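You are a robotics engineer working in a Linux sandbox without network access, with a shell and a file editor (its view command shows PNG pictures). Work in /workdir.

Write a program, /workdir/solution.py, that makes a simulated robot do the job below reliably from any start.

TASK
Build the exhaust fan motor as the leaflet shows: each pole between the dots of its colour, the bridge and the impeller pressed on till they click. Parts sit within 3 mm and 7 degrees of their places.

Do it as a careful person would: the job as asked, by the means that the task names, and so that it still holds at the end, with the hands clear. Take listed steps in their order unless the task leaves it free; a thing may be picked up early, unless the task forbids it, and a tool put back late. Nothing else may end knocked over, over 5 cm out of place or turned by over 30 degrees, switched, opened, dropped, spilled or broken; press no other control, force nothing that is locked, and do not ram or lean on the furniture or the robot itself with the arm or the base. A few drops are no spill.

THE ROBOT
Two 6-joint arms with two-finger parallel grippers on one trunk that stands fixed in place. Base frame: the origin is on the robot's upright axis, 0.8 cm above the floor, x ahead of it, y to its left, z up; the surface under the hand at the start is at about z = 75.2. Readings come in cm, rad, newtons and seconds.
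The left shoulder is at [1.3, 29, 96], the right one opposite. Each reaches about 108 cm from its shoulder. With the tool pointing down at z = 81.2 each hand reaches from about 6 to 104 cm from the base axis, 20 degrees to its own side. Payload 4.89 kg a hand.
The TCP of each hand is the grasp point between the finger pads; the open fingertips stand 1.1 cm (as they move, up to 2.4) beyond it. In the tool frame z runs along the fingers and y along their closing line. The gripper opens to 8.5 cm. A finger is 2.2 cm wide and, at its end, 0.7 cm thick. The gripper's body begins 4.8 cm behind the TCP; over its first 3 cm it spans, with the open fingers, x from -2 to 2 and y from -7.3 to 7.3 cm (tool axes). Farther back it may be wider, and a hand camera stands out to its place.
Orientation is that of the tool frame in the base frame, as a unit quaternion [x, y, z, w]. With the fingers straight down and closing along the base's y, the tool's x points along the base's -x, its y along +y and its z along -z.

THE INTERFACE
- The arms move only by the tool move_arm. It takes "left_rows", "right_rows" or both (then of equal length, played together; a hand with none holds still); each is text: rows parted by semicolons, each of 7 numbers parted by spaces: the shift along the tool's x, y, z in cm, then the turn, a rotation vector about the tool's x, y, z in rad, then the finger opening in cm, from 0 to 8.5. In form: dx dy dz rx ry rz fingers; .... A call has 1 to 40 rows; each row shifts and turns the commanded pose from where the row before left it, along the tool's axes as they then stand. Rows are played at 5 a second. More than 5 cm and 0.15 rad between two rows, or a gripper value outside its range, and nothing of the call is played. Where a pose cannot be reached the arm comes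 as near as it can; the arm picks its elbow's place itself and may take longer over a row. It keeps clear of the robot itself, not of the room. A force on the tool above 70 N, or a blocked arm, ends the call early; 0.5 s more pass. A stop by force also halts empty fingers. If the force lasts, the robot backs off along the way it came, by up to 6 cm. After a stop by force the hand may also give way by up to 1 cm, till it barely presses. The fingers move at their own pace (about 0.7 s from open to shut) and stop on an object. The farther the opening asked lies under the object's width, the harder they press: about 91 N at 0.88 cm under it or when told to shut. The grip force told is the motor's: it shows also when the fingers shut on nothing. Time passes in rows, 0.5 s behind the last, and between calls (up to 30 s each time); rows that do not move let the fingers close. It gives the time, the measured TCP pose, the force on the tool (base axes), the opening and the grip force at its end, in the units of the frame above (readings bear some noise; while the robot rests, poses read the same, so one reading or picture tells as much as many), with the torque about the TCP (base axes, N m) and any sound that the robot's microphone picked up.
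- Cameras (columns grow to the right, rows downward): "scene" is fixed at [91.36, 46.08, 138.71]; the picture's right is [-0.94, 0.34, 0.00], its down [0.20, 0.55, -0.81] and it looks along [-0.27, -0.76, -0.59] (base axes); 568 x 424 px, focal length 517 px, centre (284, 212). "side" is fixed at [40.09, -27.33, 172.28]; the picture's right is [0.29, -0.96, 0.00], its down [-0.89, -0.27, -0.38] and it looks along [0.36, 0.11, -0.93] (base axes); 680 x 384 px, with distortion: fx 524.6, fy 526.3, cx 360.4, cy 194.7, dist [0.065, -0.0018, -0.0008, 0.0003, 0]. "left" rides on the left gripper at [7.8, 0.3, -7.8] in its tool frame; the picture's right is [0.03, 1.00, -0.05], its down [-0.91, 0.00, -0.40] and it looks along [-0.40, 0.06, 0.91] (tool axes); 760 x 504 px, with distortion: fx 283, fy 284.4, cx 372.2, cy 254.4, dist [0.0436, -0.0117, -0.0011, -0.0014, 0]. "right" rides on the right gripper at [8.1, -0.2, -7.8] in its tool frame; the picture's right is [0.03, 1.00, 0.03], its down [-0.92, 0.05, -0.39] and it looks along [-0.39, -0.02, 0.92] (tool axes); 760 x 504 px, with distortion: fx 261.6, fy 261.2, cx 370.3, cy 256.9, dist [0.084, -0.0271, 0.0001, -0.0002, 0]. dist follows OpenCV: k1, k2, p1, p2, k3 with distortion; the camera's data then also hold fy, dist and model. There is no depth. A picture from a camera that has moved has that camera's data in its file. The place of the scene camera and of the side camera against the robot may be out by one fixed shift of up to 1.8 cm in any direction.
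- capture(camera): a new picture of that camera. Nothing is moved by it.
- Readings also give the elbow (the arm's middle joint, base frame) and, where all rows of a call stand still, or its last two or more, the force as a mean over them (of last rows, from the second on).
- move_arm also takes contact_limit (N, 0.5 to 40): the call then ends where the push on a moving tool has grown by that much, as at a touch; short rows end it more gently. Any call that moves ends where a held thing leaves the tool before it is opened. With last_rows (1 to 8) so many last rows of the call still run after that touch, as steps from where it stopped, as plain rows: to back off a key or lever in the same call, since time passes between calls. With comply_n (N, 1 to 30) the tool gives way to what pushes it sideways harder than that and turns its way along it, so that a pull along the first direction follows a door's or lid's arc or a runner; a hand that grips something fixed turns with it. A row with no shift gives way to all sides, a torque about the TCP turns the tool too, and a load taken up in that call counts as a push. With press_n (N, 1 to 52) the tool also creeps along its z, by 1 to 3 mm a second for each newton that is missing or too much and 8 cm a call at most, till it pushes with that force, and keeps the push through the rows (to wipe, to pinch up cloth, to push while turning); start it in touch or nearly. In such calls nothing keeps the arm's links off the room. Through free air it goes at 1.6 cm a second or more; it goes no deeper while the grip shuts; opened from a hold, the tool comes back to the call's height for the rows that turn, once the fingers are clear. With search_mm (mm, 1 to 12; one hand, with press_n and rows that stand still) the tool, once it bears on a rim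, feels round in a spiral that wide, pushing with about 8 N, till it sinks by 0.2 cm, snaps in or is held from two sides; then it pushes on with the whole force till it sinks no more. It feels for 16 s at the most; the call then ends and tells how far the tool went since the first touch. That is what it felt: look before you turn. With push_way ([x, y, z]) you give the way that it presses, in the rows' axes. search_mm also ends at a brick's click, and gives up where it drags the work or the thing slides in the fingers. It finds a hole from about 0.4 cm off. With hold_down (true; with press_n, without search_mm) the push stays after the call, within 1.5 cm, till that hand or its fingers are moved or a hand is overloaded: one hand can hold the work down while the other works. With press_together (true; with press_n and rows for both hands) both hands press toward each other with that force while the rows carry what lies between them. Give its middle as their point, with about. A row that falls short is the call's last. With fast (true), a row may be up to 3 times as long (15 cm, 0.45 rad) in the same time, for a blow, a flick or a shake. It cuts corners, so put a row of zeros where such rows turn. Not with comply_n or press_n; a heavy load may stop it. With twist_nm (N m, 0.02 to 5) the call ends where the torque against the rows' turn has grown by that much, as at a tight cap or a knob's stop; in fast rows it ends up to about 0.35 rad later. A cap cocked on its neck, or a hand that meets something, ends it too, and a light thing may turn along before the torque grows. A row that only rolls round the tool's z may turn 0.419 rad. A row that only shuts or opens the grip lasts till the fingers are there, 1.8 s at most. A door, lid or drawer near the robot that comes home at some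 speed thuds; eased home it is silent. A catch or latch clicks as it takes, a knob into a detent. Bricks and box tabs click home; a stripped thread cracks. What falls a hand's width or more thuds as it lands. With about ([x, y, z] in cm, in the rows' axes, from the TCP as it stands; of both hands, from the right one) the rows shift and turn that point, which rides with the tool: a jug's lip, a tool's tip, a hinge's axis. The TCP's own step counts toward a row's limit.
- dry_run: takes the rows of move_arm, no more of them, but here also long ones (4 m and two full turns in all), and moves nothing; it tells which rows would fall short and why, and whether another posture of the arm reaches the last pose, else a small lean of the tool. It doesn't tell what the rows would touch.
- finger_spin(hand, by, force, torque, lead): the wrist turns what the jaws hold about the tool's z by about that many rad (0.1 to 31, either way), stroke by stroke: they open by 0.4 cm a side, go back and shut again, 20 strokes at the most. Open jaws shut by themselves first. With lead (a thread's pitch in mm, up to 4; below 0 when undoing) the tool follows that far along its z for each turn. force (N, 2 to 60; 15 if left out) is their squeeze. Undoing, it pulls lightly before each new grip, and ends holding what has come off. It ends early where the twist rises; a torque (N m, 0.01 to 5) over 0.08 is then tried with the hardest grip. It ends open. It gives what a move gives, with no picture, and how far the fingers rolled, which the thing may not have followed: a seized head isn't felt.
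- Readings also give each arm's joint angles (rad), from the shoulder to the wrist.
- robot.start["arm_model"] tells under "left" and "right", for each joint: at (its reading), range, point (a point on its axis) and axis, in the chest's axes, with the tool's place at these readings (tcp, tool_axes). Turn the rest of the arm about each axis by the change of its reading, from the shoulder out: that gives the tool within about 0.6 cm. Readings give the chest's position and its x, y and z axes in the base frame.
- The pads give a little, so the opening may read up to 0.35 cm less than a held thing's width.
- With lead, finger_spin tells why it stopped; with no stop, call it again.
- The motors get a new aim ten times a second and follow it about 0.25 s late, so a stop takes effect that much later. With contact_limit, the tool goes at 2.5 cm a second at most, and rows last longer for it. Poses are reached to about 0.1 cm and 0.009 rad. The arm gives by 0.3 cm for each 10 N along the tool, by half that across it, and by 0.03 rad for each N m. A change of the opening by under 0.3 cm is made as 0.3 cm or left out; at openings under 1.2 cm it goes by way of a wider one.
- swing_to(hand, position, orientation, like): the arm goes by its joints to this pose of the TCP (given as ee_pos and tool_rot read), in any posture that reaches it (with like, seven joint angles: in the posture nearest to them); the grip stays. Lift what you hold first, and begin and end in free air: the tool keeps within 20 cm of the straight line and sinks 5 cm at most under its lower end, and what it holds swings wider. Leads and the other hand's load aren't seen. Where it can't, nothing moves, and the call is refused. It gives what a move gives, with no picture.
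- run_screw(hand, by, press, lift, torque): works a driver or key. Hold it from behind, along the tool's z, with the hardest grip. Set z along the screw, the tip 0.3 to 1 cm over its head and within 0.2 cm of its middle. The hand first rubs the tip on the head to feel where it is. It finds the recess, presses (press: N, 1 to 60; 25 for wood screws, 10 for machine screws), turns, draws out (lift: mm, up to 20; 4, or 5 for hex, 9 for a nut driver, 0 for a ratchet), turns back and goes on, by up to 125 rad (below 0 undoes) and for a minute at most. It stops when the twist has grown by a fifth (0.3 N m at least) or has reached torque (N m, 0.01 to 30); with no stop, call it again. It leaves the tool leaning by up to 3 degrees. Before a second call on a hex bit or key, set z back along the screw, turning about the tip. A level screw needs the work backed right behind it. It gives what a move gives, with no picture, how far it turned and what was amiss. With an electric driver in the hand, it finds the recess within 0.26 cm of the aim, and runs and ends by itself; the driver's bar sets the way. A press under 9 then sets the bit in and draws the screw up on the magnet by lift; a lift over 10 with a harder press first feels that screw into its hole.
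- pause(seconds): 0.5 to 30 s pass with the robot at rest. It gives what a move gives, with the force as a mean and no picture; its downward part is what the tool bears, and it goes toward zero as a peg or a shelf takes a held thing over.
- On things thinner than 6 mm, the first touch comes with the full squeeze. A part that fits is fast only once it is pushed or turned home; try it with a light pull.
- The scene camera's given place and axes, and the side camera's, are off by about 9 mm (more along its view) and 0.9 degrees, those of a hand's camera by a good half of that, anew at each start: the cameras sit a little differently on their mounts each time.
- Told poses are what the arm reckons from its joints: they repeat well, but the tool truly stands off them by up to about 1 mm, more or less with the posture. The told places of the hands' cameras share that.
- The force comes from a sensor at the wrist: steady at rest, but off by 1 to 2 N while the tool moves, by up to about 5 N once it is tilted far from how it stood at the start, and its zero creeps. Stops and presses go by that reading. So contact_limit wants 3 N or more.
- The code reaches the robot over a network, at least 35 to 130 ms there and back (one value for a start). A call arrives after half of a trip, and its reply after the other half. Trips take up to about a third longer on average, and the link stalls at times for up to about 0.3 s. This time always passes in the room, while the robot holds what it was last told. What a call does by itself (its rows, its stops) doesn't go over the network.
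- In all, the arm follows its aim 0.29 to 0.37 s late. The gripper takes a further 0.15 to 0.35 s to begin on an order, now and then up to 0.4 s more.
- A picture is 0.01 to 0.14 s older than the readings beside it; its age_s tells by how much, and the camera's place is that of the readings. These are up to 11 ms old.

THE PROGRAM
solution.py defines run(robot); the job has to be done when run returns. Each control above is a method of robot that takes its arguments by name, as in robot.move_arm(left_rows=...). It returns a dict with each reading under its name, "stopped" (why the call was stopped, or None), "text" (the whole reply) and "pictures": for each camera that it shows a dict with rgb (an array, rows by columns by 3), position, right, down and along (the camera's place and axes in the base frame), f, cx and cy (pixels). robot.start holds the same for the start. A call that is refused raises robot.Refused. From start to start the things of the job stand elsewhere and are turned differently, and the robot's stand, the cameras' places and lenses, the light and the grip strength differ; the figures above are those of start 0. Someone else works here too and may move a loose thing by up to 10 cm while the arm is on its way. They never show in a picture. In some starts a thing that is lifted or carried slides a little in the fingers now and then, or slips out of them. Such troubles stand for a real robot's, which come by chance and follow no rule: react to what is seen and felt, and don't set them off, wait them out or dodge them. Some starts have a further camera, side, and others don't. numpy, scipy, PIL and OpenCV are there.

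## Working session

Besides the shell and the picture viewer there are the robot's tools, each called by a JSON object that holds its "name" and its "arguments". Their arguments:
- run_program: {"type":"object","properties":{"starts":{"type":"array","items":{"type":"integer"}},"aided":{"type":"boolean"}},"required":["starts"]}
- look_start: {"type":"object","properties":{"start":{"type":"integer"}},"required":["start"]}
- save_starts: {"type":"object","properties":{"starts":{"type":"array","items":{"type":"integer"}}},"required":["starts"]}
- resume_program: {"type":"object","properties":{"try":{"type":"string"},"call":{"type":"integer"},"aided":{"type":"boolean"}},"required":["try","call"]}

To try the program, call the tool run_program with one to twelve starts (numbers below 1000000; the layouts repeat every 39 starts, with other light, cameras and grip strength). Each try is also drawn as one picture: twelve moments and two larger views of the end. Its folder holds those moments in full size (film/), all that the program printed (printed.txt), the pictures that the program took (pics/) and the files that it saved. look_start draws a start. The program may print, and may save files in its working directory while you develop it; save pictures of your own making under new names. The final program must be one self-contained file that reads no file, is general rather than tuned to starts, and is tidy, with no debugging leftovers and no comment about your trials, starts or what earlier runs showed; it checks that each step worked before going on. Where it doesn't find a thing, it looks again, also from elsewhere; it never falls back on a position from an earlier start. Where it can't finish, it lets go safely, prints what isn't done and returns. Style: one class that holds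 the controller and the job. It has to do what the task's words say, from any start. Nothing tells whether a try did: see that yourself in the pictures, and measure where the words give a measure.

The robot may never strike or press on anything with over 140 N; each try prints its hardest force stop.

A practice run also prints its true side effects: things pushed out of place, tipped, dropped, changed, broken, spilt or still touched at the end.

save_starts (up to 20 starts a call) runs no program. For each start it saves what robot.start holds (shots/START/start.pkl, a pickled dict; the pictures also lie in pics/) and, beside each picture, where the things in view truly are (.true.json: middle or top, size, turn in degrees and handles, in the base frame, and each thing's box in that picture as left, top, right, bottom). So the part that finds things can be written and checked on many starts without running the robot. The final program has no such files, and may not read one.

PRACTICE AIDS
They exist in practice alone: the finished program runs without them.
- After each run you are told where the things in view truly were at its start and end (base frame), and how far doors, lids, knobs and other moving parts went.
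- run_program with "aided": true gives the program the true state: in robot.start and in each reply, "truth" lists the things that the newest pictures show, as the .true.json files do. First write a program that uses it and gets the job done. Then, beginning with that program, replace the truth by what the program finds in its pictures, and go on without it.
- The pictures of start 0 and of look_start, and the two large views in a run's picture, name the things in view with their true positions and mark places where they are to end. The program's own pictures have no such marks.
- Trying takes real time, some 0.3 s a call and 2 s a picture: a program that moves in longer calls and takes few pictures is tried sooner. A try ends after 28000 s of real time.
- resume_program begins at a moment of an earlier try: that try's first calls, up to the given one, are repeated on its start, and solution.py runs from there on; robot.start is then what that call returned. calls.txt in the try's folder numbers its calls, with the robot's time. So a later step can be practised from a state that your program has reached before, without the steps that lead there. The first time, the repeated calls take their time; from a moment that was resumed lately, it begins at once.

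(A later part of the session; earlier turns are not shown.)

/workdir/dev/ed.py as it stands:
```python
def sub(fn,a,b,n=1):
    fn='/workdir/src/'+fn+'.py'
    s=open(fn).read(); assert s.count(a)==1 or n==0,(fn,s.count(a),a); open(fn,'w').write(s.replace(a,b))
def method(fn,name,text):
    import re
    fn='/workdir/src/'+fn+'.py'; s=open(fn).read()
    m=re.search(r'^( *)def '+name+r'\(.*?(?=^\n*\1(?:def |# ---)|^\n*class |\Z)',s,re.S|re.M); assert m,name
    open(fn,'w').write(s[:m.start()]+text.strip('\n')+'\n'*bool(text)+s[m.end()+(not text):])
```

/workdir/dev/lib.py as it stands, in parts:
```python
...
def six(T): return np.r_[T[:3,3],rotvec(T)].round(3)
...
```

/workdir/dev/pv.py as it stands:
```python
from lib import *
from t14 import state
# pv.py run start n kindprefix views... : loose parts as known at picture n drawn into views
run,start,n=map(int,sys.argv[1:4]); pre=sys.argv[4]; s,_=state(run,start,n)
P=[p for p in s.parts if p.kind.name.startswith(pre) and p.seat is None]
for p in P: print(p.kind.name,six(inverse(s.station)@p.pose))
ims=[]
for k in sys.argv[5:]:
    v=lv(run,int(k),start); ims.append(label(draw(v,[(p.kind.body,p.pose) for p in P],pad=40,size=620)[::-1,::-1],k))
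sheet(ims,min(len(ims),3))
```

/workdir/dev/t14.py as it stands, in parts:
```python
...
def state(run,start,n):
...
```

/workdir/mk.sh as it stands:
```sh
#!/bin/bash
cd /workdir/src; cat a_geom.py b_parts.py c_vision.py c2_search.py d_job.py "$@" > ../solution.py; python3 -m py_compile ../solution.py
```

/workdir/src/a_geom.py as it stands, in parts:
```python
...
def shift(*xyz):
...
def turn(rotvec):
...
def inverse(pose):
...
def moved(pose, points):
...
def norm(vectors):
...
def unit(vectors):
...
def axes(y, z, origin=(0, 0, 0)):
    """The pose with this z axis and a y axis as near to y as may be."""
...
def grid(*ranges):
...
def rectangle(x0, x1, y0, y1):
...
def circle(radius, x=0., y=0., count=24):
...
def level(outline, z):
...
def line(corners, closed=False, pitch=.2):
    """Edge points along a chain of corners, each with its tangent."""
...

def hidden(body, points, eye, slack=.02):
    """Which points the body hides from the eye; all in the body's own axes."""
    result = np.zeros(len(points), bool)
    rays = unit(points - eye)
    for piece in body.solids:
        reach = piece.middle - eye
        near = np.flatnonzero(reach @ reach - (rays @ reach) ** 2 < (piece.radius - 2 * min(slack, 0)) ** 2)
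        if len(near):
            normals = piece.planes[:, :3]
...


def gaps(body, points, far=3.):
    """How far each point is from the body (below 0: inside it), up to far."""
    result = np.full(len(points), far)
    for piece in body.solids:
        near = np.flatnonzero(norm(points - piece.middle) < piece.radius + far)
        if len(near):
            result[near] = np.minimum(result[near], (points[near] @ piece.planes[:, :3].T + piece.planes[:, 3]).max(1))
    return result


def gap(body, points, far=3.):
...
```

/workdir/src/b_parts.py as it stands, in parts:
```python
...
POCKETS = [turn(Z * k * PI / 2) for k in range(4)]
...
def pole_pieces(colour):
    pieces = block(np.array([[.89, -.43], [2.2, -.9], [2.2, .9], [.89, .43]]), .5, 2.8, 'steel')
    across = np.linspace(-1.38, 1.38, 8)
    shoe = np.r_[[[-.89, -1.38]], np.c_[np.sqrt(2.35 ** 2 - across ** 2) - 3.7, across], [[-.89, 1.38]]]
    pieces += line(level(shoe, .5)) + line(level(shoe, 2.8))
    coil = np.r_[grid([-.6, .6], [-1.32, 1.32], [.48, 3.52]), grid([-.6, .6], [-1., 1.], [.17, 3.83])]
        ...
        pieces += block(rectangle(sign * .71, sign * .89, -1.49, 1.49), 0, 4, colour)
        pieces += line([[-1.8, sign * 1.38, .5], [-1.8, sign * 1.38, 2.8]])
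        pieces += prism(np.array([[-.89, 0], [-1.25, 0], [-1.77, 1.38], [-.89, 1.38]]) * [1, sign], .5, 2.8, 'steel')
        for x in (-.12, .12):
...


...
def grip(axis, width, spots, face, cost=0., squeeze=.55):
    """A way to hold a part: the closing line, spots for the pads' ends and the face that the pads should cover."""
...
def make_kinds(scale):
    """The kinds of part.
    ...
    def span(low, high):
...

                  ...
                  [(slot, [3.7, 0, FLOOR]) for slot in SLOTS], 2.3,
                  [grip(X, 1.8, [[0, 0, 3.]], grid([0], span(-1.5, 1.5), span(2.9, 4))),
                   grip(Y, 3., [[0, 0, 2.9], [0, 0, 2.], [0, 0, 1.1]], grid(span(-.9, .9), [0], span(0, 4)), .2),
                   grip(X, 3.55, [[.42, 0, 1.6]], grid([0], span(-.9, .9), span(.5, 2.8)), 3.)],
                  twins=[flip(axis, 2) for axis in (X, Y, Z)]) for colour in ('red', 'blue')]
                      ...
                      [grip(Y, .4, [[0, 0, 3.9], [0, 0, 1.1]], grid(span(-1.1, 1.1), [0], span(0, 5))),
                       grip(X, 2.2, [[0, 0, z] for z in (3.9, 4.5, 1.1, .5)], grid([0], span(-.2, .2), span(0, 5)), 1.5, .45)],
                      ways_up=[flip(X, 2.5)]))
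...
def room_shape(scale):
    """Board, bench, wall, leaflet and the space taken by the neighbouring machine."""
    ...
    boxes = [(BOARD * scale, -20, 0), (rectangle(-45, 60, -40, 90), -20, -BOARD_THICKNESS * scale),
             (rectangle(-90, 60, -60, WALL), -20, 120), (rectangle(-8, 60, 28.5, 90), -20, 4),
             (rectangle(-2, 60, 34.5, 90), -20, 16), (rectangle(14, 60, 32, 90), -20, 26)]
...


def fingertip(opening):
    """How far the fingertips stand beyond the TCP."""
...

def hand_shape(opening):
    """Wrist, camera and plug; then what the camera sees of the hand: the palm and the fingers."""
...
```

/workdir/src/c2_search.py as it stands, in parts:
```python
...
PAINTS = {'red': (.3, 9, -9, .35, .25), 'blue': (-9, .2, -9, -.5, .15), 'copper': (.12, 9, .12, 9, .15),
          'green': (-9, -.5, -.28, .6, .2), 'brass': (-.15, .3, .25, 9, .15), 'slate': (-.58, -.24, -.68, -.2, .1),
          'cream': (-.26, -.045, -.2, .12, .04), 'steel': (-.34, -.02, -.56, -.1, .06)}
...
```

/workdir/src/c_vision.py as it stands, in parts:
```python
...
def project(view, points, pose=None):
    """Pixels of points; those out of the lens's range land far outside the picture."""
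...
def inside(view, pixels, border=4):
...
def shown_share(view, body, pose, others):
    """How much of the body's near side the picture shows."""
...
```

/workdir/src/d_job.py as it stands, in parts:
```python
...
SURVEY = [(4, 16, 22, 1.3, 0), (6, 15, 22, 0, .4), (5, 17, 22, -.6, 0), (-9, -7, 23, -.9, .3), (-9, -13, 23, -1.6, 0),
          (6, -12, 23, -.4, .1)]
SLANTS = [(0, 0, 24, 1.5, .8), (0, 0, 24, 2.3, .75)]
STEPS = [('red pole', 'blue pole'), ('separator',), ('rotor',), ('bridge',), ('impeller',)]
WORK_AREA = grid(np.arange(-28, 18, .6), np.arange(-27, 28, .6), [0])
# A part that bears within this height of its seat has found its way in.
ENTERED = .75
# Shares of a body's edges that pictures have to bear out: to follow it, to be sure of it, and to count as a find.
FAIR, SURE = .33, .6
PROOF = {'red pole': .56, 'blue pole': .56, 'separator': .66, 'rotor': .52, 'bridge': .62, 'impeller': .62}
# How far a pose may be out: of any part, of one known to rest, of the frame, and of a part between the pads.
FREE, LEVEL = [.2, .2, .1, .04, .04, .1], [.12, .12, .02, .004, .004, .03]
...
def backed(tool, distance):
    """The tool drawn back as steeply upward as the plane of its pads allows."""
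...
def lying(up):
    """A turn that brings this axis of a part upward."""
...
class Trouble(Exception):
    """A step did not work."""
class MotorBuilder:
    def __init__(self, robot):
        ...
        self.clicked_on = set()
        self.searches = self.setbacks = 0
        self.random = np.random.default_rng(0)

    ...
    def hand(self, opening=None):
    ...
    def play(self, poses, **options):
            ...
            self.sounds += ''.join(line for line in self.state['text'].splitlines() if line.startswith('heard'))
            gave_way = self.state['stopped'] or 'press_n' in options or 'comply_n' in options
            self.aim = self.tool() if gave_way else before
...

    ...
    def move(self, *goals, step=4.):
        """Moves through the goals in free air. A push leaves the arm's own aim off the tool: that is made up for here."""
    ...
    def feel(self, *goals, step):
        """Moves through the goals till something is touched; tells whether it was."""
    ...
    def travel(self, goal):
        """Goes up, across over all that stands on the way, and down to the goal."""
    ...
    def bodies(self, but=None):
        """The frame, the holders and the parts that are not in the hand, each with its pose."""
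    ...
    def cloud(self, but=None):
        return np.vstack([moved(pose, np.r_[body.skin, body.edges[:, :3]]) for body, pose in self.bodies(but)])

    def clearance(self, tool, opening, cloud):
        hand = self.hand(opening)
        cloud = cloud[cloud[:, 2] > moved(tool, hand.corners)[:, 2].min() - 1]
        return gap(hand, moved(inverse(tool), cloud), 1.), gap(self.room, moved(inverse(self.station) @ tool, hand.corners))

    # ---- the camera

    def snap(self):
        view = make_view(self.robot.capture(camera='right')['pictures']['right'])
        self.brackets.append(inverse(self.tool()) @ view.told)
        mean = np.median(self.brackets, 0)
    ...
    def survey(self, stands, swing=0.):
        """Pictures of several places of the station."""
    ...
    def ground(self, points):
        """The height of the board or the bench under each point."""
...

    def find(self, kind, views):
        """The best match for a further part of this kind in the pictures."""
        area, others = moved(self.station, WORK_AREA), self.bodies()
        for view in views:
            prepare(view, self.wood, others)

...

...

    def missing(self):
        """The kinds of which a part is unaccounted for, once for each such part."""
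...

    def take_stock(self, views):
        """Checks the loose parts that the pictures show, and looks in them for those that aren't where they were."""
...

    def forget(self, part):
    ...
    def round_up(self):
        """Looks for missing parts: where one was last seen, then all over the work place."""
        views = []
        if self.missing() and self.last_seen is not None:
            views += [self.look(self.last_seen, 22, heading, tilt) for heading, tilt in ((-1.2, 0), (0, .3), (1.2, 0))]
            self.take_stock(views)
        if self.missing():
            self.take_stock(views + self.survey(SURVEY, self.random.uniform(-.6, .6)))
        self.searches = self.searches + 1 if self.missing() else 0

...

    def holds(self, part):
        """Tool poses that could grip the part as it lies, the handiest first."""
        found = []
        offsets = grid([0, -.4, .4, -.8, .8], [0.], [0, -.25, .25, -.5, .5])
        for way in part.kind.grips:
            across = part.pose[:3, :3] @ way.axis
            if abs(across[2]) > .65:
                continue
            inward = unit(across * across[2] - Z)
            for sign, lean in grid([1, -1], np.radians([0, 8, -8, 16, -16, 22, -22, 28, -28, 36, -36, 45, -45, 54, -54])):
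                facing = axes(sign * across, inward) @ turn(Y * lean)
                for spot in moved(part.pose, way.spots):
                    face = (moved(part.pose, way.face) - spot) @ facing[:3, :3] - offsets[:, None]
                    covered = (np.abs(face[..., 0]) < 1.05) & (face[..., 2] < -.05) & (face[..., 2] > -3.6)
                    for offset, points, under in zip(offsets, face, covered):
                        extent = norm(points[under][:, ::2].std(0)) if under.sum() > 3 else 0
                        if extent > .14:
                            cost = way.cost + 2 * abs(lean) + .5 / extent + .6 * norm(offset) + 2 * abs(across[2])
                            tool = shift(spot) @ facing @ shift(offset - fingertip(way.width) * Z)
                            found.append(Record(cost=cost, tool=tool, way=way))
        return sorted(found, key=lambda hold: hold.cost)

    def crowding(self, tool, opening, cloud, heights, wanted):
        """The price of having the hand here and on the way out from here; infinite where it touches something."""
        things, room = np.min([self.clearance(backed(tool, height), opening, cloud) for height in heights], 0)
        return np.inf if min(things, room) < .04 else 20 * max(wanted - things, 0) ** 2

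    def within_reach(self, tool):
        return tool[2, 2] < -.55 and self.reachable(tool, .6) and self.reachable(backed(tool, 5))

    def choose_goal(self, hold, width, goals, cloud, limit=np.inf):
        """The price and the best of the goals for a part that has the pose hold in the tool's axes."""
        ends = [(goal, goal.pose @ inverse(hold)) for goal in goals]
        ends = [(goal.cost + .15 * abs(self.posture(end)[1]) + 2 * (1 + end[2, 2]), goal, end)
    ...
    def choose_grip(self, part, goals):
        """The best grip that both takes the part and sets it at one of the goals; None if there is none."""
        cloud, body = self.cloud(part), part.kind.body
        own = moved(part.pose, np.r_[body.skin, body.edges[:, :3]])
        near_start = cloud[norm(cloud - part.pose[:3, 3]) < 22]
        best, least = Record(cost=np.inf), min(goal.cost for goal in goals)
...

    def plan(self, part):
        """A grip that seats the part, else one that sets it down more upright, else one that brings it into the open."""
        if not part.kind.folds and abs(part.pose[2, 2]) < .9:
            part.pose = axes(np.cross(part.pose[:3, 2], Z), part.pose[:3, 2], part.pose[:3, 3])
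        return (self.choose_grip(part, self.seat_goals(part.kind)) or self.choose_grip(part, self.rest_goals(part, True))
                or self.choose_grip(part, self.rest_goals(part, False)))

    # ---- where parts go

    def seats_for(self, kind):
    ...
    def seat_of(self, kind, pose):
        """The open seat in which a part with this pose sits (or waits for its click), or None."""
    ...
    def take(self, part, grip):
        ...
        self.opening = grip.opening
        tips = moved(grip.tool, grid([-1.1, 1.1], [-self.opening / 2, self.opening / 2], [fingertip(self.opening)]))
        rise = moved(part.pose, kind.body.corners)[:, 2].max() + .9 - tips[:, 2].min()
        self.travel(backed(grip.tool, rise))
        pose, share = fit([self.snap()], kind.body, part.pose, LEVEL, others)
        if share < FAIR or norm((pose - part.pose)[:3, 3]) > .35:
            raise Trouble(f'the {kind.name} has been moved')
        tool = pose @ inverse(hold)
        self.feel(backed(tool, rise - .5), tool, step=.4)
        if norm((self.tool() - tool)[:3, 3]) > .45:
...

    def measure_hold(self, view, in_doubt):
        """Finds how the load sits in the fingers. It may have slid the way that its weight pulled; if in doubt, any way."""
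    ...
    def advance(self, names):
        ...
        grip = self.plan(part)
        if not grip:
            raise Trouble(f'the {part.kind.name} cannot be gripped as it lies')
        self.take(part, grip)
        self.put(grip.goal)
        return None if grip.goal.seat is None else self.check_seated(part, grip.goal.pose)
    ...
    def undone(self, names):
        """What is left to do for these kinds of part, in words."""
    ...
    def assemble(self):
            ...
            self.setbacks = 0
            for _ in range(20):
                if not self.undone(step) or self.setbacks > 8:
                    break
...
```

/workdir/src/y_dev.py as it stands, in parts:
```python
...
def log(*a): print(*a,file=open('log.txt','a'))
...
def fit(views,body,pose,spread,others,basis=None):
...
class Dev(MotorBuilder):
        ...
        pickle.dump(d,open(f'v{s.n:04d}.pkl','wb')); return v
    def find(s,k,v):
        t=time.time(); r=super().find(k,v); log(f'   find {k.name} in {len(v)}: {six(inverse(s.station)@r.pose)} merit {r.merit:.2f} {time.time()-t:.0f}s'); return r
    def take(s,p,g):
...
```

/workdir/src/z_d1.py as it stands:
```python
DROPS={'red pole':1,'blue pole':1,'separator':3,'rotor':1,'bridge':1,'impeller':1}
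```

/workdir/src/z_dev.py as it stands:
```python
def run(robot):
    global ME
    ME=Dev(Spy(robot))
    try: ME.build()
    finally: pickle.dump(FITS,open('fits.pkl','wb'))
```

View /workdir/pics/m.png

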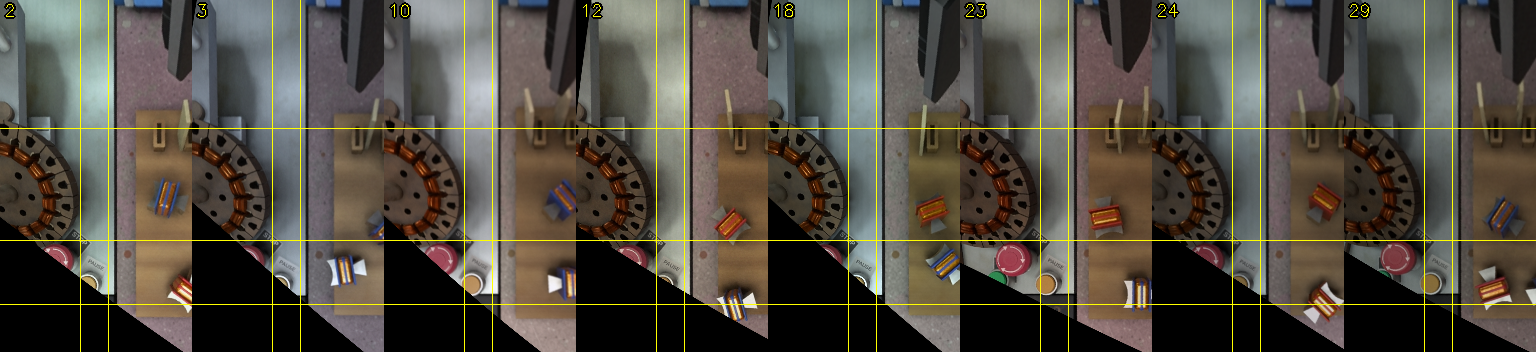

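```bash
cd /workdir && cp -r src src_bak9 && cd dev && cat > e30.py <<'EOF'
from ed import *
# model of the pole's core
sub('b_parts',"[.89, .43]]), .5, 2.8, 'steel')","[.89, .43]]), .8, 2.8, 'steel')")
sub('b_parts',"line(level(shoe, .5))","line(level(shoe, .8))")
sub('b_parts',"[-1.8, sign * 1.38, .5]","[-1.8, sign * 1.38, .8]")
sub('b_parts',"* [1, sign], .5, 2.8, 'steel')","* [1, sign], .8, 2.8, 'steel')")
sub('b_parts',"""                  [grip(X, 1.8, [[0, 0, 3.]], grid([0], span(-1.5, 1.5), span(2.9, 4))),""",
"""                  [grip(X, 1.8, [[0, 0, 3.]], grid([0], span(-1.5, 1.5), span(2.9, 4))),
                   grip(X, 1.8, grid([0], [-.8, .8], [4.1]), grid([0], span(-1.5, 1.5), span(2.9, 4)), 1.),""")
sub('b_parts',"""                   grip(X, 3.55, [[.42, 0, 1.6]], grid([0], span(-.9, .9), span(.5, 2.8)), 3.)],""",
"""                   grip(Z, 4., [[0, 0, 2.]], grid(span(-.9, .9), span(-1.5, 1.5), [2]), 2.),
                   grip(X, 3.55, [[.42, 0, 1.6]], grid([0], span(-.9, .9), span(.8, 2.8)), 3.)],""")
sub('b_parts',"""span(0, 5)), 1.5, .45)],""","""span(0, 5)), 1.5, .45),
                       grip(Z, 5., grid([0, -.6, .6], [0], [2.5]), grid(span(-1.1, 1.1), span(-.2, .2), [2.5]), 3., .45)],""")
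sub('b_parts',"""(rectangle(-8, 60, 28.5, 90), -20, 4),""","""(rectangle(-8, 0, 28.5, 90), -20, 4), (rectangle(0, 60, 30.3, 90), -20, 4),""")
sub('d_job',"""SLANTS = [""","""OUTSKIRTS = [(16, 20, 24, .6, .3), (-20, 18, 22, 0, 0), (-22, -8, 22, -1.2, 0)]
SLANTS = [""")
sub('d_job',"grid(np.arange(-28, 18, .6), np.arange(-27, 28, .6), [0])","grid(np.arange(-34, 31, .6), np.arange(-27, 34, .6), [0])")
sub('d_job','''    def find(self, kind, views):
        """The best match for a further part of this kind in the pictures."""
        area, others = moved(self.station, WORK_AREA), self.bodies()
''','''    def find(self, kind, views, others):
        """The best match in the pictures for a part of this kind that is none of the other bodies."""
        area = moved(self.station, WORK_AREA[gaps(self.room, WORK_AREA + 1.5 * Z) > 0])
''')
method('d_job','take_stock','''
    def take_stock(self, views, leniency=0.):
        """Checks the loose parts that the pictures show, and looks in them for those that aren't where they were."""
        for part in [part for part in self.parts if part.seat is None]:
            kind, others = part.kind, self.bodies(part)
            showing = [view for view in views if norm((view.pose - part.pose)[:3, 3]) < 30
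                       and inside(view, project(view, moved(part.pose, kind.body.corners))).all()
                       and shown_share(view, kind.body, part.pose, others) > .55]
            if len(showing) > 1:
                part.pose, share = fit(showing, kind.body, part.pose, FREE, others)
                if FAIR + .07 <= share < PROOF[kind.name]:
                    found = self.find(kind, showing, others)
                    part.pose = found.pose if found.merit > share + .05 else part.pose
                if share < FAIR + .07:
                    self.forget(part)
            elif showing and fit(showing, kind.body, part.pose, LEVEL, others)[1] < FAIR:
                self.forget(part)
        for kind in sorted(self.missing(), key=lambda each: list(PAINTS).index(each.paint)):
            found = self.find(kind, views, self.bodies())
            if found.merit > PROOF[kind.name] - leniency:
                seat = self.seat_of(kind, found.pose)
                self.parts.append(Record(kind=kind, pose=found.pose, seat=seat, tries=0))
''')
sub('d_job',"""            self.take_stock(views + self.survey(SURVEY, self.random.uniform(-.6, .6)))
""","""            views += self.survey(SURVEY + OUTSKIRTS * (self.searches % 2), self.random.uniform(-.6, .6))
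            self.take_stock(views, min(.03 * self.searches, .12))
""")
sub('d_job',"self.searches = self.setbacks = 0","self.searches = self.setbacks = self.misses = 0")
sub('d_job',"""            inward = unit(across * across[2] - Z)
""","""            inward, price = unit(across * across[2] - Z), way.cost + 2 * abs(across[2]) + self.misses * self.random.uniform(0, 2)
""")
sub('d_job',"cost = way.cost + 2 * abs(lean) + .5 / extent + .6 * norm(offset) + 2 * abs(across[2])","cost = price + 2 * abs(lean) + .5 / extent + .6 * norm(offset)")
sub('d_job','''"""Tool poses that could grip the part as it lies, the handiest first."""''','''"""Tool poses that could grip the part as it lies, the handiest first; after a miss, others get their chance."""''')
sub('d_job',"""        if share < FAIR or norm((pose - part.pose)[:3, 3]) > .35:
""","""        if share < FAIR or norm((pose - part.pose)[:3, 3]) > .35:
            self.forget(part)
""")
sub('d_job',"""        if not grip:
            raise Trouble(f'the {part.kind.name} cannot be gripped as it lies')
        self.take(part, grip)
""","""        if not grip or (self.misses > 2 and abs(part.pose[2, 2]) < .98):
            self.misses = 0
            return self.shove(part)
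        self.misses += 1
        self.take(part, grip)
        self.misses = 0
""")
sub('d_job',"""    # ---- where parts go
""",'''    def plan_shove(self, part):
        """Where the shut fingertips start, and the way that they go, to push a part toward the open."""
        body, middle, cloud = part.kind.body, moved(part.pose, part.kind.balance), self.cloud(part)
        own, cloud = surface(body, part.pose), cloud[norm(cloud - middle) < 22]
        options = []
        for way in level(circle(1., count=16), 0) @ self.station[:3, :3].T:
            price = .5 * way[0] + self.random.uniform(0, .3 * part.tries)
            for pose in (shift(length * way + .2 * Z) @ part.pose for length in np.linspace(1, SHOVE, 4)):
                free = gap(body, moved(inverse(pose), cloud), 2.)
                blocked = min(free + .1, gap(self.room, moved(inverse(self.station) @ pose, body.corners))) < 0
                price += 1.5 * blocked - .3 * free
            options += [(price + .5 * z + 2 * np.hypot(*lean), way, z, lean)
                        for z in np.arange(own[:, 2].max() - .25, own[:, 2].min(), -.25)
                        for lean in grid([0, -.35, .35], [0, -.35, .35])]
        for _, way, z, lean in sorted(options, key=lambda option: option[0])[:400]:
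            for quarter in POCKETS:
                over = shift(*middle[:2], z + norm(lean)) @ turn([*lean, 0]) @ axes(way, -Z, fingertip(0) * Z) @ quarter
                starts = (shift(-back * way) @ over for back in np.arange(1, 12, .3))
                start = next((tool for tool in starts if gap(self.hand(0), moved(inverse(tool), own), .3) > .2), None)
                if start is not None and all(self.within_reach(tool) and self.crowding(tool, 0, cloud, (0,), 0) < np.inf
                                             for tool in (shift(length * way) @ start for length in np.linspace(0, SHOVE, 4))):
                    return start, way
        raise Trouble(f'the {part.kind.name} can be neither gripped nor pushed as it lies')

    # ---- where parts go
''')
sub('d_job',"""    def measure_hold(self""",'''    def shove(self, part):
        start, way = self.plan_shove(part)
        self.opening = 0.
        self.travel(backed(start, 4.5))
        if not self.feel(start, step=.4):
            self.feel(shift(SHOVE * way) @ start, step=.4)
            part.pose = shift((self.aim - start)[:3, 3]) @ part.pose
        self.forget(part)
        self.move(shift(-.2 * way) @ self.aim, backed(shift(-.2 * way) @ self.aim, 5), step=1.2)

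    def measure_hold(self''')
sub('d_job',"np.vstack([moved(pose, np.r_[body.skin, body.edges[:, :3]]) for body, pose in self.bodies(but)])","np.vstack([surface(body, pose) for body, pose in self.bodies(but)])")
sub('d_job',"""        cloud, body = self.cloud(part), part.kind.body
        own = moved(part.pose, np.r_[body.skin, body.edges[:, :3]])
""","""        cloud, own = self.cloud(part), surface(part.kind.body, part.pose)
""")
sub('a_geom',"def hidden(body,",'''def surface(body, pose):
    return moved(pose, np.r_[body.skin, body.edges[:, :3]])


def hidden(body,''')
sub('d_job',"self.state['stopped'] or 'press_n' in options or 'comply_n' in options","self.state['stopped'] or 'press_n' in options")
sub('d_job',"""        views = []
        if self.missing() and self.last_seen is not None:
""","""        views = []
        if self.missing() and self.last_seen is not None:
            self.opening = 8.5
""")
sub('d_job',"""for _ in range(20):
                if not self.undone(step) or self.setbacks > 8:""","""for _ in range(40):
                if not self.undone(step) or self.setbacks > 14:""")
sub('y_dev',"""    def find(s,k,v):
        t=time.time(); r=super().find(k,v);""","""    def plan_shove(s,p):
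        t=time.time(); a,w=super().plan_shove(p); log(f"!! shove {p.kind.name} #{s.n} from {six(inverse(s.station)@p.pose)} tip {moved(inverse(s.station)@a,2.35*Z)} way {w} tilt {np.degrees(np.arccos(min(1,-a[2,2]))):.0f} {time.time()-t:.0f}s"); return a,w
    def find(s,k,v,o):
        t=time.time(); r=super().find(k,v,o);""")
EOF
python3 e30.py && cat > t22.py <<'EOF'
from lib import *
from t14 import state
def desc(s,p,g):
    if not g: return None
    e=g.goal.pose@inverse(p.pose)@g.tool
    return f"seat {g.goal.seat} c{g.cost:.1f} w{g.way.width:.2f} o{g.opening:.1f} tip{moved(inverse(p.pose)@g.tool,2.3*Z).round(1)} t{np.degrees(np.arccos(-g.tool[2,2])):.0f}/{np.degrees(np.arccos(min(1,-e[2,2]))):.0f} up{g.goal.pose[2,:3].round(1)}"
if __name__=='__main__':
  for run,st,n in ((14,5,125),(14,1,297),(14,6,335)):
    s,v=state(run,st,n)
    for p in s.parts:
        if p.seat is None and abs(p.pose[2,2])<.98:
            t=time.time(); print(p.kind.name,six(inverse(s.station)@p.pose),desc(s,p,s.plan(p)),f'{time.time()-t:.1f}s')
            t=time.time()
            try: a,w=s.plan_shove(p); print('   shove',moved(inverse(s.station)@a,2.35*Z),w,a[:3,2],f'{time.time()-t:.1f}s')
            except Trouble as e: print(e,time.time()-t)
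EOF
python3 t22.py; python3 pv.py 14 5 125 blue 123 125
```

```text
blue pole [-7.506 10.373  1.482  1.572 -0.083 -0.079] seat None c11.5 w1.78 o3.0 tip[0.  0.6 4.1] t0/0 up[0. 1. 0.] 25.4s
blue pole [-7.506 10.373  1.482  1.572 -0.083 -0.079]Traceback (most recent call last):
  File "/workdir/dev/t22.py", line 14, in <module>
    try: a,w=s.plan_shove(p); print('   shove',moved(inverse(s.station)@a,2.35*Z),w,a[:3,2],f'{time.time()-t:.1f}s')
             ~~~~~~~~~~~~^^^
  File "<string>", line 1178, in plan_shove
NameError: name 'SHOVE' is not defined
```

```bash
cd /workdir/dev && python3 - <<'EOF'
from ed import *
sub('d_job',"ENTERED = .75\n","ENTERED = .75\n# How far a part is pushed when it offers no grip.\nSHOVE = 4.5\n")
EOF
python3 -m cProfile -s tottime t22.py | head -32 | cut -c1-170; python3 pv.py 14 5 125 blue 123 125
```

```text
blue pole [-7.506 10.373  1.482  1.572 -0.083 -0.079] seat None c11.5 w1.78 o3.0 tip[0.  0.6 4.1] t0/0 up[0. 1. 0.] 28.0s
   shove [-4.184  7.081  1.206] [-0.928  0.374  0.   ] [ 0.  0. -1.] 0.5s
separator [ 9.557 16.035  0.908  0.651  1.476  0.648] seat None c16.1 w5.00 o6.2 tip[0.7 0.5 2.5] t8/50 up[0. 1. 0.] 30.5s
   shove [16.659 16.034  1.39 ] [-1.     0.013  0.   ] [ 0.343  0.    -0.939] 0.6s
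separator [ 8.395 12.782  0.81  -1.607  0.901 -1.615] seat None c15.0 w5.00 o6.2 tip[-0.   0.   2.5] t8/24 up[ 0. -1. -0.] 53.7s
   shove [15.497 12.755  1.405] [-1.     0.013  0.   ] [ 0.343  0.    -0.939] 0.4s
separator [17.172 14.086 -0.586  1.329 -0.449 -0.868] seat None c14.0 w2.06 o2.7 tip[0.  0.6 1.2] t37/41 up[0. 0. 1.] 36.4s
   shove [15.468  8.568  0.041] [-0.03  1.    0.  ] [ 0.  0. -1.] 0.2s
separator [-18.751   6.312  -0.712   1.569  -0.038  -0.024] seat None c11.4 w2.06 o3.3 tip[-0.  0.  1.] t1/0 up[0. 1. 0.] 54.6s
the separator can be neither gripped nor pushed as it lies 2.3513574600219727
separator [-19.123   1.815   0.789  -1.759   0.423   0.234] seat 0 c8.2 w2.06 o3.3 tip[0.  0.2 0.1] t31/54 up[-0. -0. -1.] 20.1s
   shove [-16.096   2.9    -0.427] [-0.935  0.355  0.   ] [ 0.  0. -1.] 0.1s
         91293292 function calls (91226445 primitive calls) in 240.190 seconds

   Ordered by: internal time

   ncalls  tottime  percall  cumtime  percall filename:lineno(function)
  4724929  111.793    0.000  111.793    0.000 {method 'reduce' of 'numpy.ufunc' objects}
   240392   48.386    0.000  186.923    0.001 <string>:191(gaps)
  2963350   19.102    0.000  124.309    0.000 _linalg.py:2623(norm)
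   100497    8.283    0.000  193.325    0.002 <string>:864(clearance)
   609985    7.247    0.000    7.321    0.000 <string>:48(moved)
    20472    4.209    0.000    7.142    0.000 <string>:174(hidden)
  2331694    2.453    0.000    9.313    0.000 numeric.py:680(flatnonzero)
   150018    2.308    0.000   10.790    0.000 <string>:749(posture)
   541686    2.214    0.000    3.362    0.000 <string>:37(inverse)
   168914    2.063    0.000    6.762    0.000 numeric.py:1556(cross)
  2331694    2.059    0.000    2.059    0.000 {method 'nonzero' of 'numpy.ndarray' objects}
  2962068    2.054    0.000  126.629    0.000 <string>:52(norm)
  1016608    1.678    0.000    2.590    0.000 numeric.py:1420(normalize_axis_tuple)
  2610135    1.530    0.000    2.949    0.000 fromnumeric.py:1904(ravel)
   839549    1.250    0.000    1.723    0.000 _twodim_base_impl.py:176(eye)
blue pole [-7.506 10.373  1.482  1.572 -0.083 -0.079]
```

```bash
cd /workdir/dev && python3 - <<'EOF'
from ed import *
method('a_geom','gaps','''
def gaps(body, points, far=3.):
    """How far each point is from the body (below 0: inside it), up to far."""
    result, squares = np.full(len(points), far), np.einsum('nk,nk->n', points, points)
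    for piece in body.solids:
        near = np.flatnonzero(squares - points @ (2 * piece.middle) < (piece.radius + far) ** 2 - piece.middle @ piece.middle)
        if len(near):
            result[near] = np.minimum(result[near], (piece.planes[:, :3] @ points[near].T + piece.planes[:, 3:]).max(0))
    return result
''')
method('d_job','crowding','''
    def crowding(self, tool, opening, cloud, heights, wanted):
        """The price of having the hand here and on the way out from here; infinite where it touches something."""
        least = wanted
        for height in heights:
            things, room = self.clearance(backed(tool, height), opening, cloud)
            if min(things, room) < .04:
                return np.inf
            least = min(least, things)
        return 20 * (wanted - least) ** 2
''')
method('d_job','clearance','''
    def clearance(self, tool, opening, cloud):
        """How far the hand keeps from the points of the cloud (up to 1), and from the room."""
        hand = self.hand(opening)
        corners = moved(tool, hand.corners)
        cloud = cloud[cloud[:, 2] > corners[:, 2].min() - 1]
        corners_low = corners[corners[:, 2] < cloud[:, 2].max(initial=0) + 25]
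        cloud = cloud[cloud[:, 0] < corners[:, 0].max() + 1]
        return gap(hand, moved(inverse(tool), cloud), 1.), gap(self.room, moved(inverse(self.station), corners))
'''.replace("        corners_low = corners[corners[:, 2] < cloud[:, 2].max(initial=0) + 25]\n",""))
EOF
cat > t23.py <<'EOF'
from t22 import *
s,v=state(14,6,335); s.parts=[p for p in s.parts if not(p.kind.name=='separator' and p.seat is None)]
for sc in (.93,.97,1.03,1.07):
  s.scale=sc; s.kinds=make_kinds(sc); s.room=room_shape(sc)
  for p in s.parts: p.kind=s.kinds[p.kind.name]
  for dz,yaw in ((0,0),(-.06,0),(.05,.8)):
    k=s.kinds['separator']; p=Record(kind=k,seat=None,tries=0,pose=s.station@shift(-19,4,-.9*sc+.19*sc+dz)@turn(Z*yaw)@lying(Y)@shift(-k.balance))
    s.parts.append(p); t=time.time(); print(sc,dz,yaw,desc(s,p,s.plan(p)),f'{time.time()-t:.1f}s'); s.parts.pop()
EOF
python3 -m cProfile -s tottime t23.py | head -28 | cut -c1-150
```

```text
0.93 0 0 seat None c13.9 w2.05 o3.2 tip[0.  0.5 3. ] t36/54 up[0. 0. 1.] 6.2s
0.93 -0.06 0 seat None c11.1 w2.05 o3.2 tip[0.  0.  3.6] t0/0 up[0. 1. 0.] 7.8s
0.93 0.05 0.8 seat None c12.8 w2.05 o3.2 tip[-0.   0.5  3.5] t36/54 up[0. 0. 1.] 6.7s
0.97 0 0 seat None c14.0 w2.13 o3.3 tip[0.  0.5 3.7] t36/54 up[0. 0. 1.] 6.5s
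0.97 -0.06 0 seat None c11.2 w2.13 o3.3 tip[0.  0.  3.8] t0/0 up[0. 1. 0.] 8.2s
0.97 0.05 0.8 seat None c12.7 w2.13 o3.3 tip[-0.   0.4  1.4] t36/54 up[0. 0. 1.] 6.8s
1.03 0 0 seat None c13.9 w2.27 o3.5 tip[0.  0.4 3.8] t36/54 up[0. 0. 1.] 6.8s
1.03 -0.06 0 seat None c11.1 w2.27 o3.5 tip[-0.  0.  4.] t0/0 up[0. 1. 0.] 8.6s
1.03 0.05 0.8 seat None c12.6 w2.27 o3.5 tip[-0.   0.4  1.4] t36/54 up[0. 0. 1.] 7.2s
1.07 0 0 seat None c14.0 w2.35 o3.6 tip[0.  0.5 3.5] t36/54 up[0. 0. 1.] 6.8s
1.07 -0.06 0 seat None c14.3 w2.35 o3.6 tip[0.  0.5 3.5] t36/54 up[0. 0. 1.] 6.7s
1.07 0.05 0.8 seat None c12.6 w2.35 o3.6 tip[0.  0.4 1.5] t36/54 up[0. 0. 1.] 7.3s
         101488535 function calls (101286256 primitive calls) in 96.579 seconds

   Ordered by: internal time

   ncalls  tottime  percall  cumtime  percall filename:lineno(function)
   335447   22.853    0.000   37.400    0.000 <string>:191(gaps)
   138902   10.167    0.000   45.704    0.000 <string>:864(clearance)
  3098411    5.638    0.000    5.638    0.000 {method 'reduce' of 'numpy.ufunc' objects}
    20424    4.144    0.000    7.001    0.000 <string>:174(hidden)
   886910    4.076    0.000    4.179    0.000 <string>:48(moved)
  1154689    3.159    0.000    5.295    0.000 _linalg.py:2623(norm)
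   233406    3.141    0.000   15.424    0.000 <string>:749(posture)
  3205174    3.051    0.000   10.486    0.000 numeric.py:680(flatnonzero)
   793696    2.996    0.000    4.472    0.000 <string>:37(inverse)
   251770    2.812    0.000    9.269    0.000 numeric.py:1556(cross)
  1513116    2.316    0.000    3.646    0.000 numeric.py:1420(normalize_axis_tuple)
```

```bash
cd /workdir/dev && python3 - <<'EOF'
from ed import *
method('d_job','holds','''
    def holds(self, part):
        """Tool poses that could grip the part as it lies, the handiest first; after a miss, others get their chance."""
        found = []
        steps = grid([0, -.4, .4, -.8, .8], [0.], [0, -.25, .25, -.5, .5])
        for way in part.kind.grips:
            across = part.pose[:3, :3] @ way.axis
            if abs(across[2]) > .65:
                continue
            inward = unit(across * across[2] - Z)
            price = way.cost + 2 * abs(across[2]) + self.misses * self.random.uniform(0, 2)
            for sign, lean, *spot in (np.r_[side, spot] for side in grid([1, -1], LEANS) for spot in moved(part.pose, way.spots)):
                facing = axes(sign * across, inward, spot) @ turn(Y * lean)
                tool = facing @ shift(-fingertip(way.width) * Z)
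                sunk = self.ground(spot) + .05 - moved(tool, fingertips(way.width))[:, 2].min() - steps @ facing[2, :3]
                offsets = steps + np.outer(np.maximum(sunk, 0), facing[2, :3])
                face = moved(inverse(facing) @ part.pose, way.face) - offsets[:, None]
                covered = (np.abs(face[..., 0]) < 1.05) & (face[..., 2] < -.05) & (face[..., 2] > -3.6)
                for offset, points, under in zip(offsets, face, covered):
                    extent = norm(points[under][:, ::2].std(0)) if under.sum() > 3 else 0
                    if extent > .13:
                        cost = price + 2 * abs(lean) + .5 / extent + .6 * norm(offset)
                        found.append(Record(cost=cost, tool=tool @ shift(offset), way=way))
        return sorted(found, key=lambda hold: hold.cost)
''')
sub('d_job',"STEPS = [","LEANS = np.radians([0, 8, -8, 16, -16, 22, -22, 28, -28, 36, -36, 45, -45, 54, -54])\nSTEPS = [")
sub('b_parts',"def hand_shape(opening):",'''def fingertips(opening):
    """The outer corners of the fingers' ends."""
    return grid([-1.1, 1.1], [-opening / 2 - .75, opening / 2 + .75], [fingertip(opening)])


def hand_shape(opening):''')
sub('d_job',"""        tips = moved(grip.tool, grid([-1.1, 1.1], [-self.opening / 2, self.opening / 2], [fingertip(self.opening)]))
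        rise = moved(part.pose, kind.body.corners)[:, 2].max() + .9 - tips[:, 2].min()
""","""        tips = moved(grip.tool, fingertips(self.opening))
        rise = moved(part.pose, kind.body.corners)[:, 2].max() + .9 - tips[:, 2].min()
        to_the_ground = (tips[:, 2] - self.ground(tips)).min() < .17
""")
sub('d_job',"self.feel(backed(tool, rise - .5), tool, step=.4)","self.feel(backed(tool, rise - .5), backed(tool, -.2 * to_the_ground), step=.4)")
sub('d_job',"""        if not part.kind.folds and abs(part.pose[2, 2]) < .9:
            part.pose = axes(np.cross(part.pose[:3, 2], Z), part.pose[:3, 2], part.pose[:3, 3])
""","""        if abs(part.pose[2, 2]) < .9:
            corners = moved(part.pose, part.kind.body.corners)
            sunk = self.ground(corners) - corners[:, 2]
            part.pose = shift(sunk[sunk < .25].max(initial=0) * Z) @ part.pose
            if not part.kind.folds:
                part.pose = axes(np.cross(part.pose[:3, 2], Z), part.pose[:3, 2], part.pose[:3, 3])
""")
EOF
python3 t23.py; python3 t22.py
```

```text
0.93 0 0 seat None c13.7 w2.05 o3.2 tip[0.  0.5 3.6] t36/54 up[0. 0. 1.] 4.1s
0.93 -0.06 0 seat None c13.7 w2.05 o3.2 tip[0.  0.5 3.6] t36/54 up[0. 0. 1.] 4.2s
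0.93 0.05 0.8 seat None c13.1 w2.05 o3.2 tip[-0.   0.5  3.5] t36/54 up[0. 0. 1.] 6.2s
0.97 0 0 seat None c13.6 w2.13 o3.3 tip[-0.   0.5  3.8] t36/54 up[0. 0. 1.] 4.7s
0.97 -0.06 0 seat None c13.6 w2.13 o3.3 tip[-0.   0.5  3.8] t36/54 up[0. 0. 1.] 4.5s
0.97 0.05 0.8 seat None c12.9 w2.13 o3.3 tip[-0.   0.5  3.6] t36/54 up[0. 0. 1.] 6.2s
1.03 0 0 seat None c13.7 w2.27 o3.5 tip[0.  0.5 3.4] t36/54 up[0. 0. 1.] 5.0s
1.03 -0.06 0 seat None c13.7 w2.27 o3.5 tip[0.  0.5 3.4] t36/54 up[0. 0. 1.] 5.0s
1.03 0.05 0.8 seat 0 c11.2 w2.27 o3.5 tip[-0.   0.7  4.5] t54/36 up[-0.  0.  1.] 3.8s
1.07 0 0 seat None c13.5 w2.35 o3.6 tip[0.  0.5 4.4] t36/54 up[0. 0. 1.] 4.9s
1.07 -0.06 0 seat None c13.5 w2.35 o3.6 tip[0.  0.5 4.4] t36/54 up[0. 0. 1.] 5.0s
1.07 0.05 0.8 seat 0 c10.4 w2.35 o3.6 tip[-0.   0.7  4.6] t54/36 up[-0.  0.  1.] 3.8s
blue pole [-7.506 10.373  1.482  1.572 -0.083 -0.079] seat None c11.5 w1.78 o3.0 tip[0.  0.6 4.1] t0/0 up[0. 1. 0.] 6.5s
   shove [-4.184  7.081  1.209] [-0.928  0.374  0.   ] [ 0.  0. -1.] 0.2s
separator [ 9.557 16.035  0.908  0.651  1.476  0.648] seat None c16.1 w5.00 o6.2 tip[0.7 0.5 2.5] t8/50 up[0. 1. 0.] 7.7s
   shove [16.659 16.034  1.39 ] [-1.     0.013  0.   ] [ 0.343  0.    -0.939] 0.2s
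separator [ 8.395 12.782  0.81  -1.607  0.901 -1.615] seat None c15.0 w5.00 o6.2 tip[-0.   0.   2.5] t8/24 up[ 0. -1. -0.] 9.5s
   shove [15.497 12.755  1.405] [-1.     0.013  0.   ] [ 0.343  0.    -0.939] 0.2s
separator [17.172 14.086 -0.586  1.329 -0.449 -0.868] seat None c14.0 w2.06 o2.7 tip[0.  0.6 1.2] t37/41 up[0. 0. 1.] 3.2s
   shove [15.468  8.568  0.146] [-0.03  1.    0.  ] [ 0.  0. -1.] 0.1s
separator [-18.751   6.312  -0.712   1.569  -0.038  -0.024] seat None c13.7 w2.06 o3.3 tip[0.  0.5 1. ] t36/54 up[ 0.  0. -1.] 6.5s
the separator can be neither gripped nor pushed as it lies 0.7303433418273926
separator [-19.123   1.815   0.789  -1.759   0.423   0.234] seat 0 c8.5 w2.06 o3.3 tip[0.  0.2 0.1] t31/54 up[-0. -0. -1.] 2.1s
   shove [-16.46    4.086  -0.177] [-1.   -0.03  0.  ] [ 0.  0. -1.] 0.1s
```

```bash
cd /workdir && echo "DROPS={'rotor':1,'bridge':1,'impeller':1}" > src/z_d1.py && ./mk.sh y_dev.py z_drop.py z_d1.py z_dev.py && sed -n '296,299p' runs/014_start1/calls.txt | cut -c1-100; ls runs | tail -5
```

```text
296 843.5 s move_arm
297 843.5 s capture
298 845.1 s move_arm
299 846.8 s move_arm
012_start23
013_start23
014_start1
014_start5
014_start6
```

{"name": "resume_program", "arguments": {"try": "014_start1", "call": 297, "aided": true}}

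```text
start 1: the program ran to its end; ended at 3105 s after 793 calls; force stops 0; side effects: none; picture: runs/015_start1/film.png
truly, at the start (base frame, cm): red wound pole middle [74.8, -19.2, 79.2], turned 117.0 degrees; fibre separator middle [92.5, -8.5, 79.7], turned -178.0 degrees; blue wound pole middle [85.1, -18.4, 79.2], turned 54.0 degrees; fibre separator middle [91.1, -12.2, 79.7], turned -163.0 degrees; red wound pole middle [85.0, -10.4, 79.2], turned -132.0 degrees; fibre separator middle [92.1, -15.3, 79.7], turned -178.0 degrees; blue wound pole middle [76.7, -12.2, 79.2], turned 67.0 degrees; fibre separator middle [93.4, -19.5, 79.7], turned -170.0 degrees; cage rotor middle [69.7, -48.2, 81.1], turned 29.0 degrees; bearing bridge middle [94.8, -34.0, 78.8], turned -91.0 degrees; green impeller middle [87.5, -49.7, 78.7], turned 179.0 degrees; motor frame middle [81.3, -31.8, 81.0], turned -91.0 degrees; exhaust fan board middle [84.5, -31.9, 77.4], turned -91.0 degrees
truly, at the end (base frame, cm): red wound pole middle [78.4, -28.9, 80.4], turned 134.0 degrees; fibre separator middle [81.3, -27.2, 80.9], turned 90.0 degrees; blue wound pole middle [78.3, -34.7, 80.4], turned -136.0 degrees; fibre separator middle [86.0, -32.1, 80.9], turned 179.0 degrees; red wound pole middle [84.2, -34.8, 80.4], turned -46.0 degrees; fibre separator middle [76.5, -31.8, 80.9], turned -1.0 degrees; blue wound pole middle [84.2, -28.9, 80.4], turned 44.0 degrees; fibre separator middle [81.2, -36.5, 80.9], turned -90.0 degrees; cage rotor middle [81.2, -31.8, 82.6], turned 85.0 degrees; bearing bridge middle [85.6, -42.1, 78.0], turned -152.0 degrees; green impeller middle [87.7, -49.9, 78.7], turned -178.0 degrees; motor frame middle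 [81.2, -31.8, 81.0], turned -91.0 degrees; exhaust fan board middle [84.5, -31.9, 77.4], turned -91.0 degrees; right pause button middle [76.2, -1.0, 77.3], slid to -0.0 (shut 0.0, open 0.4); right emergency stop head middle [79.2, 1.9, 78.7], turned to -0.0 degrees (shut 0.0, open 45.0); right emergency stop middle [79.2, 1.9, 78.2], slid to -0.0 (shut 0.0, open 0.5)
truly, parts that move: right pause button slides from 0 (shut) to 4 (open) mm: -0 at the start, -0 to -0 on the way, -0 at the end; right emergency stop head turns from 0 (shut) to 45 (open) degrees: -0 at the start, -0 to -0 on the way, -0 at the end; right emergency stop slides from 0 (shut) to 5 (open) mm: -0 at the start, -0 to -0 on the way, -0 at the end; right start button slides from 0 (shut) to 4 (open) mm: -0 at the start, -0 to -0 on the way, -0 at the end
Setback: the separator is no longer where it was.
  at call 123
Setback: the rotor slipped out of the fingers.
  at call 139
Setback: the bridge slipped out of the fingers.
  at call 178
Setback: the fingers did not get the bridge.
  at call 332
Stopped: a step could not be finished.
Not done: 1 x bridge not in place; 1 x impeller not in place.
```

```bash
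cd /workdir && ./sm.sh 15 1 0 345 | grep -v examine | cut -c1-190; ls runs/015_start1/ | grep '^v' | tr '\n' ' ' | sed 's/\.pkl//g;s/v0*//g' | cut -c200-420
```

```text
== take separator #31 from 8.39 12.80 0.80 / 45.2 81.2 44.2 seat None c15.0 w5.00 o6.2 tip[ 0.  -0.   2.5] t8/25 r1.7/0.0
   find separator in 2: -19.04 6.62 -0.74 / 89.7 0.9 0.2 merit 0.64 3s
== take separator #46 from -18.97 1.62 -0.68 / 0.4 -126.9 -126.5 seat None c13.2 w2.20 o3.4 tip[0.  0.5 1.1] t36/54 r1.9/-0.2
   hold separator [53] [0.78, 0.57, 0.39, 0.21, 0.24, 0.18, 0.17, 0.97, 0.9, 0.62, 0.57, 0.5, 0.63]
   find separator in 2: -18.99 4.11 -0.99 / 0.2 0.9 -58.2 merit 0.63 3s
   fit take separator [63] d 0.05 0.01 0 / 0.1 0.0 0.3 share 0.56
== take separator #77 from 14.53 16.07 0.90 / -98.7 -43.8 99.2 seat None c16.1 w5.00 o6.2 tip[ 0.7 -0.5  2.5] t8/50 r1.7/-0.2
== take separator #92 from -20.26 6.18 -0.70 / -30.4 110.0 -110.4 seat None c13.3 w2.20 o3.4 tip[ 0.  -0.5  3.7] t36/54 r1.3/-0.2
   hold separator [99] [0.82, 0.42, 0.48, 0.26, 0.18, 0.12, 0.12, 0.96, 0.85, 0.65, 0.51, 0.48, 0.67]
   fit take_stock separator [105, 107] d -0.09 -0.10 -0.14 / -0.1 0.4 -0.5 share 0.55
   find separator in 2: -18.85 4.05 -0.97 / 1.0 0.6 -58.6 merit 0.60 2s
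   fit check_seated separator [119] d -0.02 0.01 -0.01 / 0.3 -0.1 4.1 share 0.39
   fit check_seated separator [119] d -0.02 -0.03 -0.01 / 0.1 -0.3 4.1 share 0.40
   fit take_stock separator [121, 123] d 0.07 -0.18 0.01 / -2.7 -1.9 -2.9 share 0.34
   find separator in 2: 4.73 0.01 1.24 / 4.2 -0.6 0.2 merit 0.86 2s
  seated None 0.07 -0.17 0 / -2.3 -2.1 1.2
!! SETBACK 123 the separator is no longer where it was
   fit take_stock rotor [129, 131] d 0.09 -0.01 0.06 / -0.6 -0.6 0.0 share 0.52
   find rotor in 2: -11.31 -16.54 -0.84 / -0.3 -0.5 -154.9 merit 0.53 3s
!! inject drop rotor 138
  #139 t1243.8 {} at [69.35, -47.62, 92.6] off 0.04 F [0.7, -0.4, -0.7] g 1.8 0.1 ['heard: thud']
!! SETBACK 139 the rotor slipped out of the fingers
   find rotor in 3: -10.14 -15.89 -0.91 / -0.3 -0.2 5.6 merit 0.65 2s
!! inject drop bridge 177
!! SETBACK 178 the bridge slipped out of the fingers
   find bridge in 3: 12.73 -0.61 0.89 / -0.9 0.2 168.3 merit 0.59 3s
   find bridge in 9: 12.68 -0.62 1.57 / -179.0 18.4 0.8 merit 0.86 10s
!! shove bridge #204 from 12.70 -0.62 1.57 / 178.9 -18.5 0.5 tip [10.601  4.46   0.842] way [ 0.37  -0.929  0.   ] tilt 0 0s
   find bridge in 3: 12.80 -0.70 0.96 / -0.4 0.2 163.8 merit 0.61 3s
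   find bridge in 9: 12.79 -0.70 1.59 / 178.0 -25.2 1.6 merit 0.84 10s
!! shove bridge #230 from 12.81 -0.71 1.56 / 178.1 -25.2 1.2 tip [10.821  4.093  0.826] way [ 0.37  -0.929  0.   ] tilt 0 0s
   find bridge in 3: 12.89 -0.78 1.50 / 176.4 -29.4 9.4 merit 0.70 3s
!! shove bridge #244 from 12.88 -0.78 1.56 / 176.9 -29.6 4.7 tip [11.03   3.737  0.9  ] way [ 0.37  -0.929  0.   ] tilt 0 0s
   find bridge in 3: 14.62 -2.85 1.58 / 30.7 172.7 -1.4 merit 0.80 3s
!! shove bridge #258 from 14.64 -2.85 1.58 / 31.2 175.4 -0.7 tip [17.477 -5.681  0.491] way [-0.698  0.716  0.   ] tilt 20 0s
   find bridge in 3: 12.18 -0.74 1.48 / 54.5 165.5 -2.8 merit 0.70 3s
!! shove bridge #272 from 12.18 -0.75 1.55 / 55.5 168.7 -1.4 tip [12.194  4.735  0.873] way [-0.013 -1.     0.   ] tilt 0 0s
   find bridge in 3: 12.20 -0.74 1.42 / 56.1 170.5 -0.8 merit 0.66 3s
!! shove bridge #286 from 12.15 -0.75 1.57 / 56.2 170.9 -0.1 tip [12.153  4.749  0.823] way [-0.013 -1.     0.   ] tilt 0 0s
   find bridge in 3: 13.17 -3.10 1.55 / -50.5 -172.6 0.1 merit 0.90 3s
!! shove bridge #300 from 13.16 -3.09 1.57 / 50.5 172.5 -0.1 tip [14.689 -6.786  0.825] way [-0.37   0.929  0.   ] tilt 0 0s
   find bridge in 3: 13.16 -3.10 1.55 / 171.6 -50.2 5.6 merit 0.87 3s
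!! shove bridge #314 from 13.17 -3.10 1.56 / 172.4 -50.4 2.0 tip [14.71  -6.804  0.843] way [-0.37   0.929  0.   ] tilt 0 0s
   find bridge in 3: 10.95 -0.66 1.00 / 0.3 1.3 -24.7 merit 0.65 5s
== take bridge #328 from 10.97 -0.68 1.00 / 0 0.4 -24.8 seat 0 c5.0 w2.50 o3.7 tip[-0.  -0.   0.8] t0/0 r0.4/-0.0
!! SETBACK 332 the fingers did not get the bridge
   find bridge in 3: 10.99 -0.68 1.51 / 173.9 -38.1 11.7 merit 0.76 5s
86 188 190 192 194 196 198 200 202 204 210 212 214 216 218 220 222 224 226 228 230 236 238 240 242 244 250 252 254 256 258 264 266 268 270 272 278 280 282 284 286 292 294 296 298 300 306 308 310 312 314 320 322 324 326 32
```

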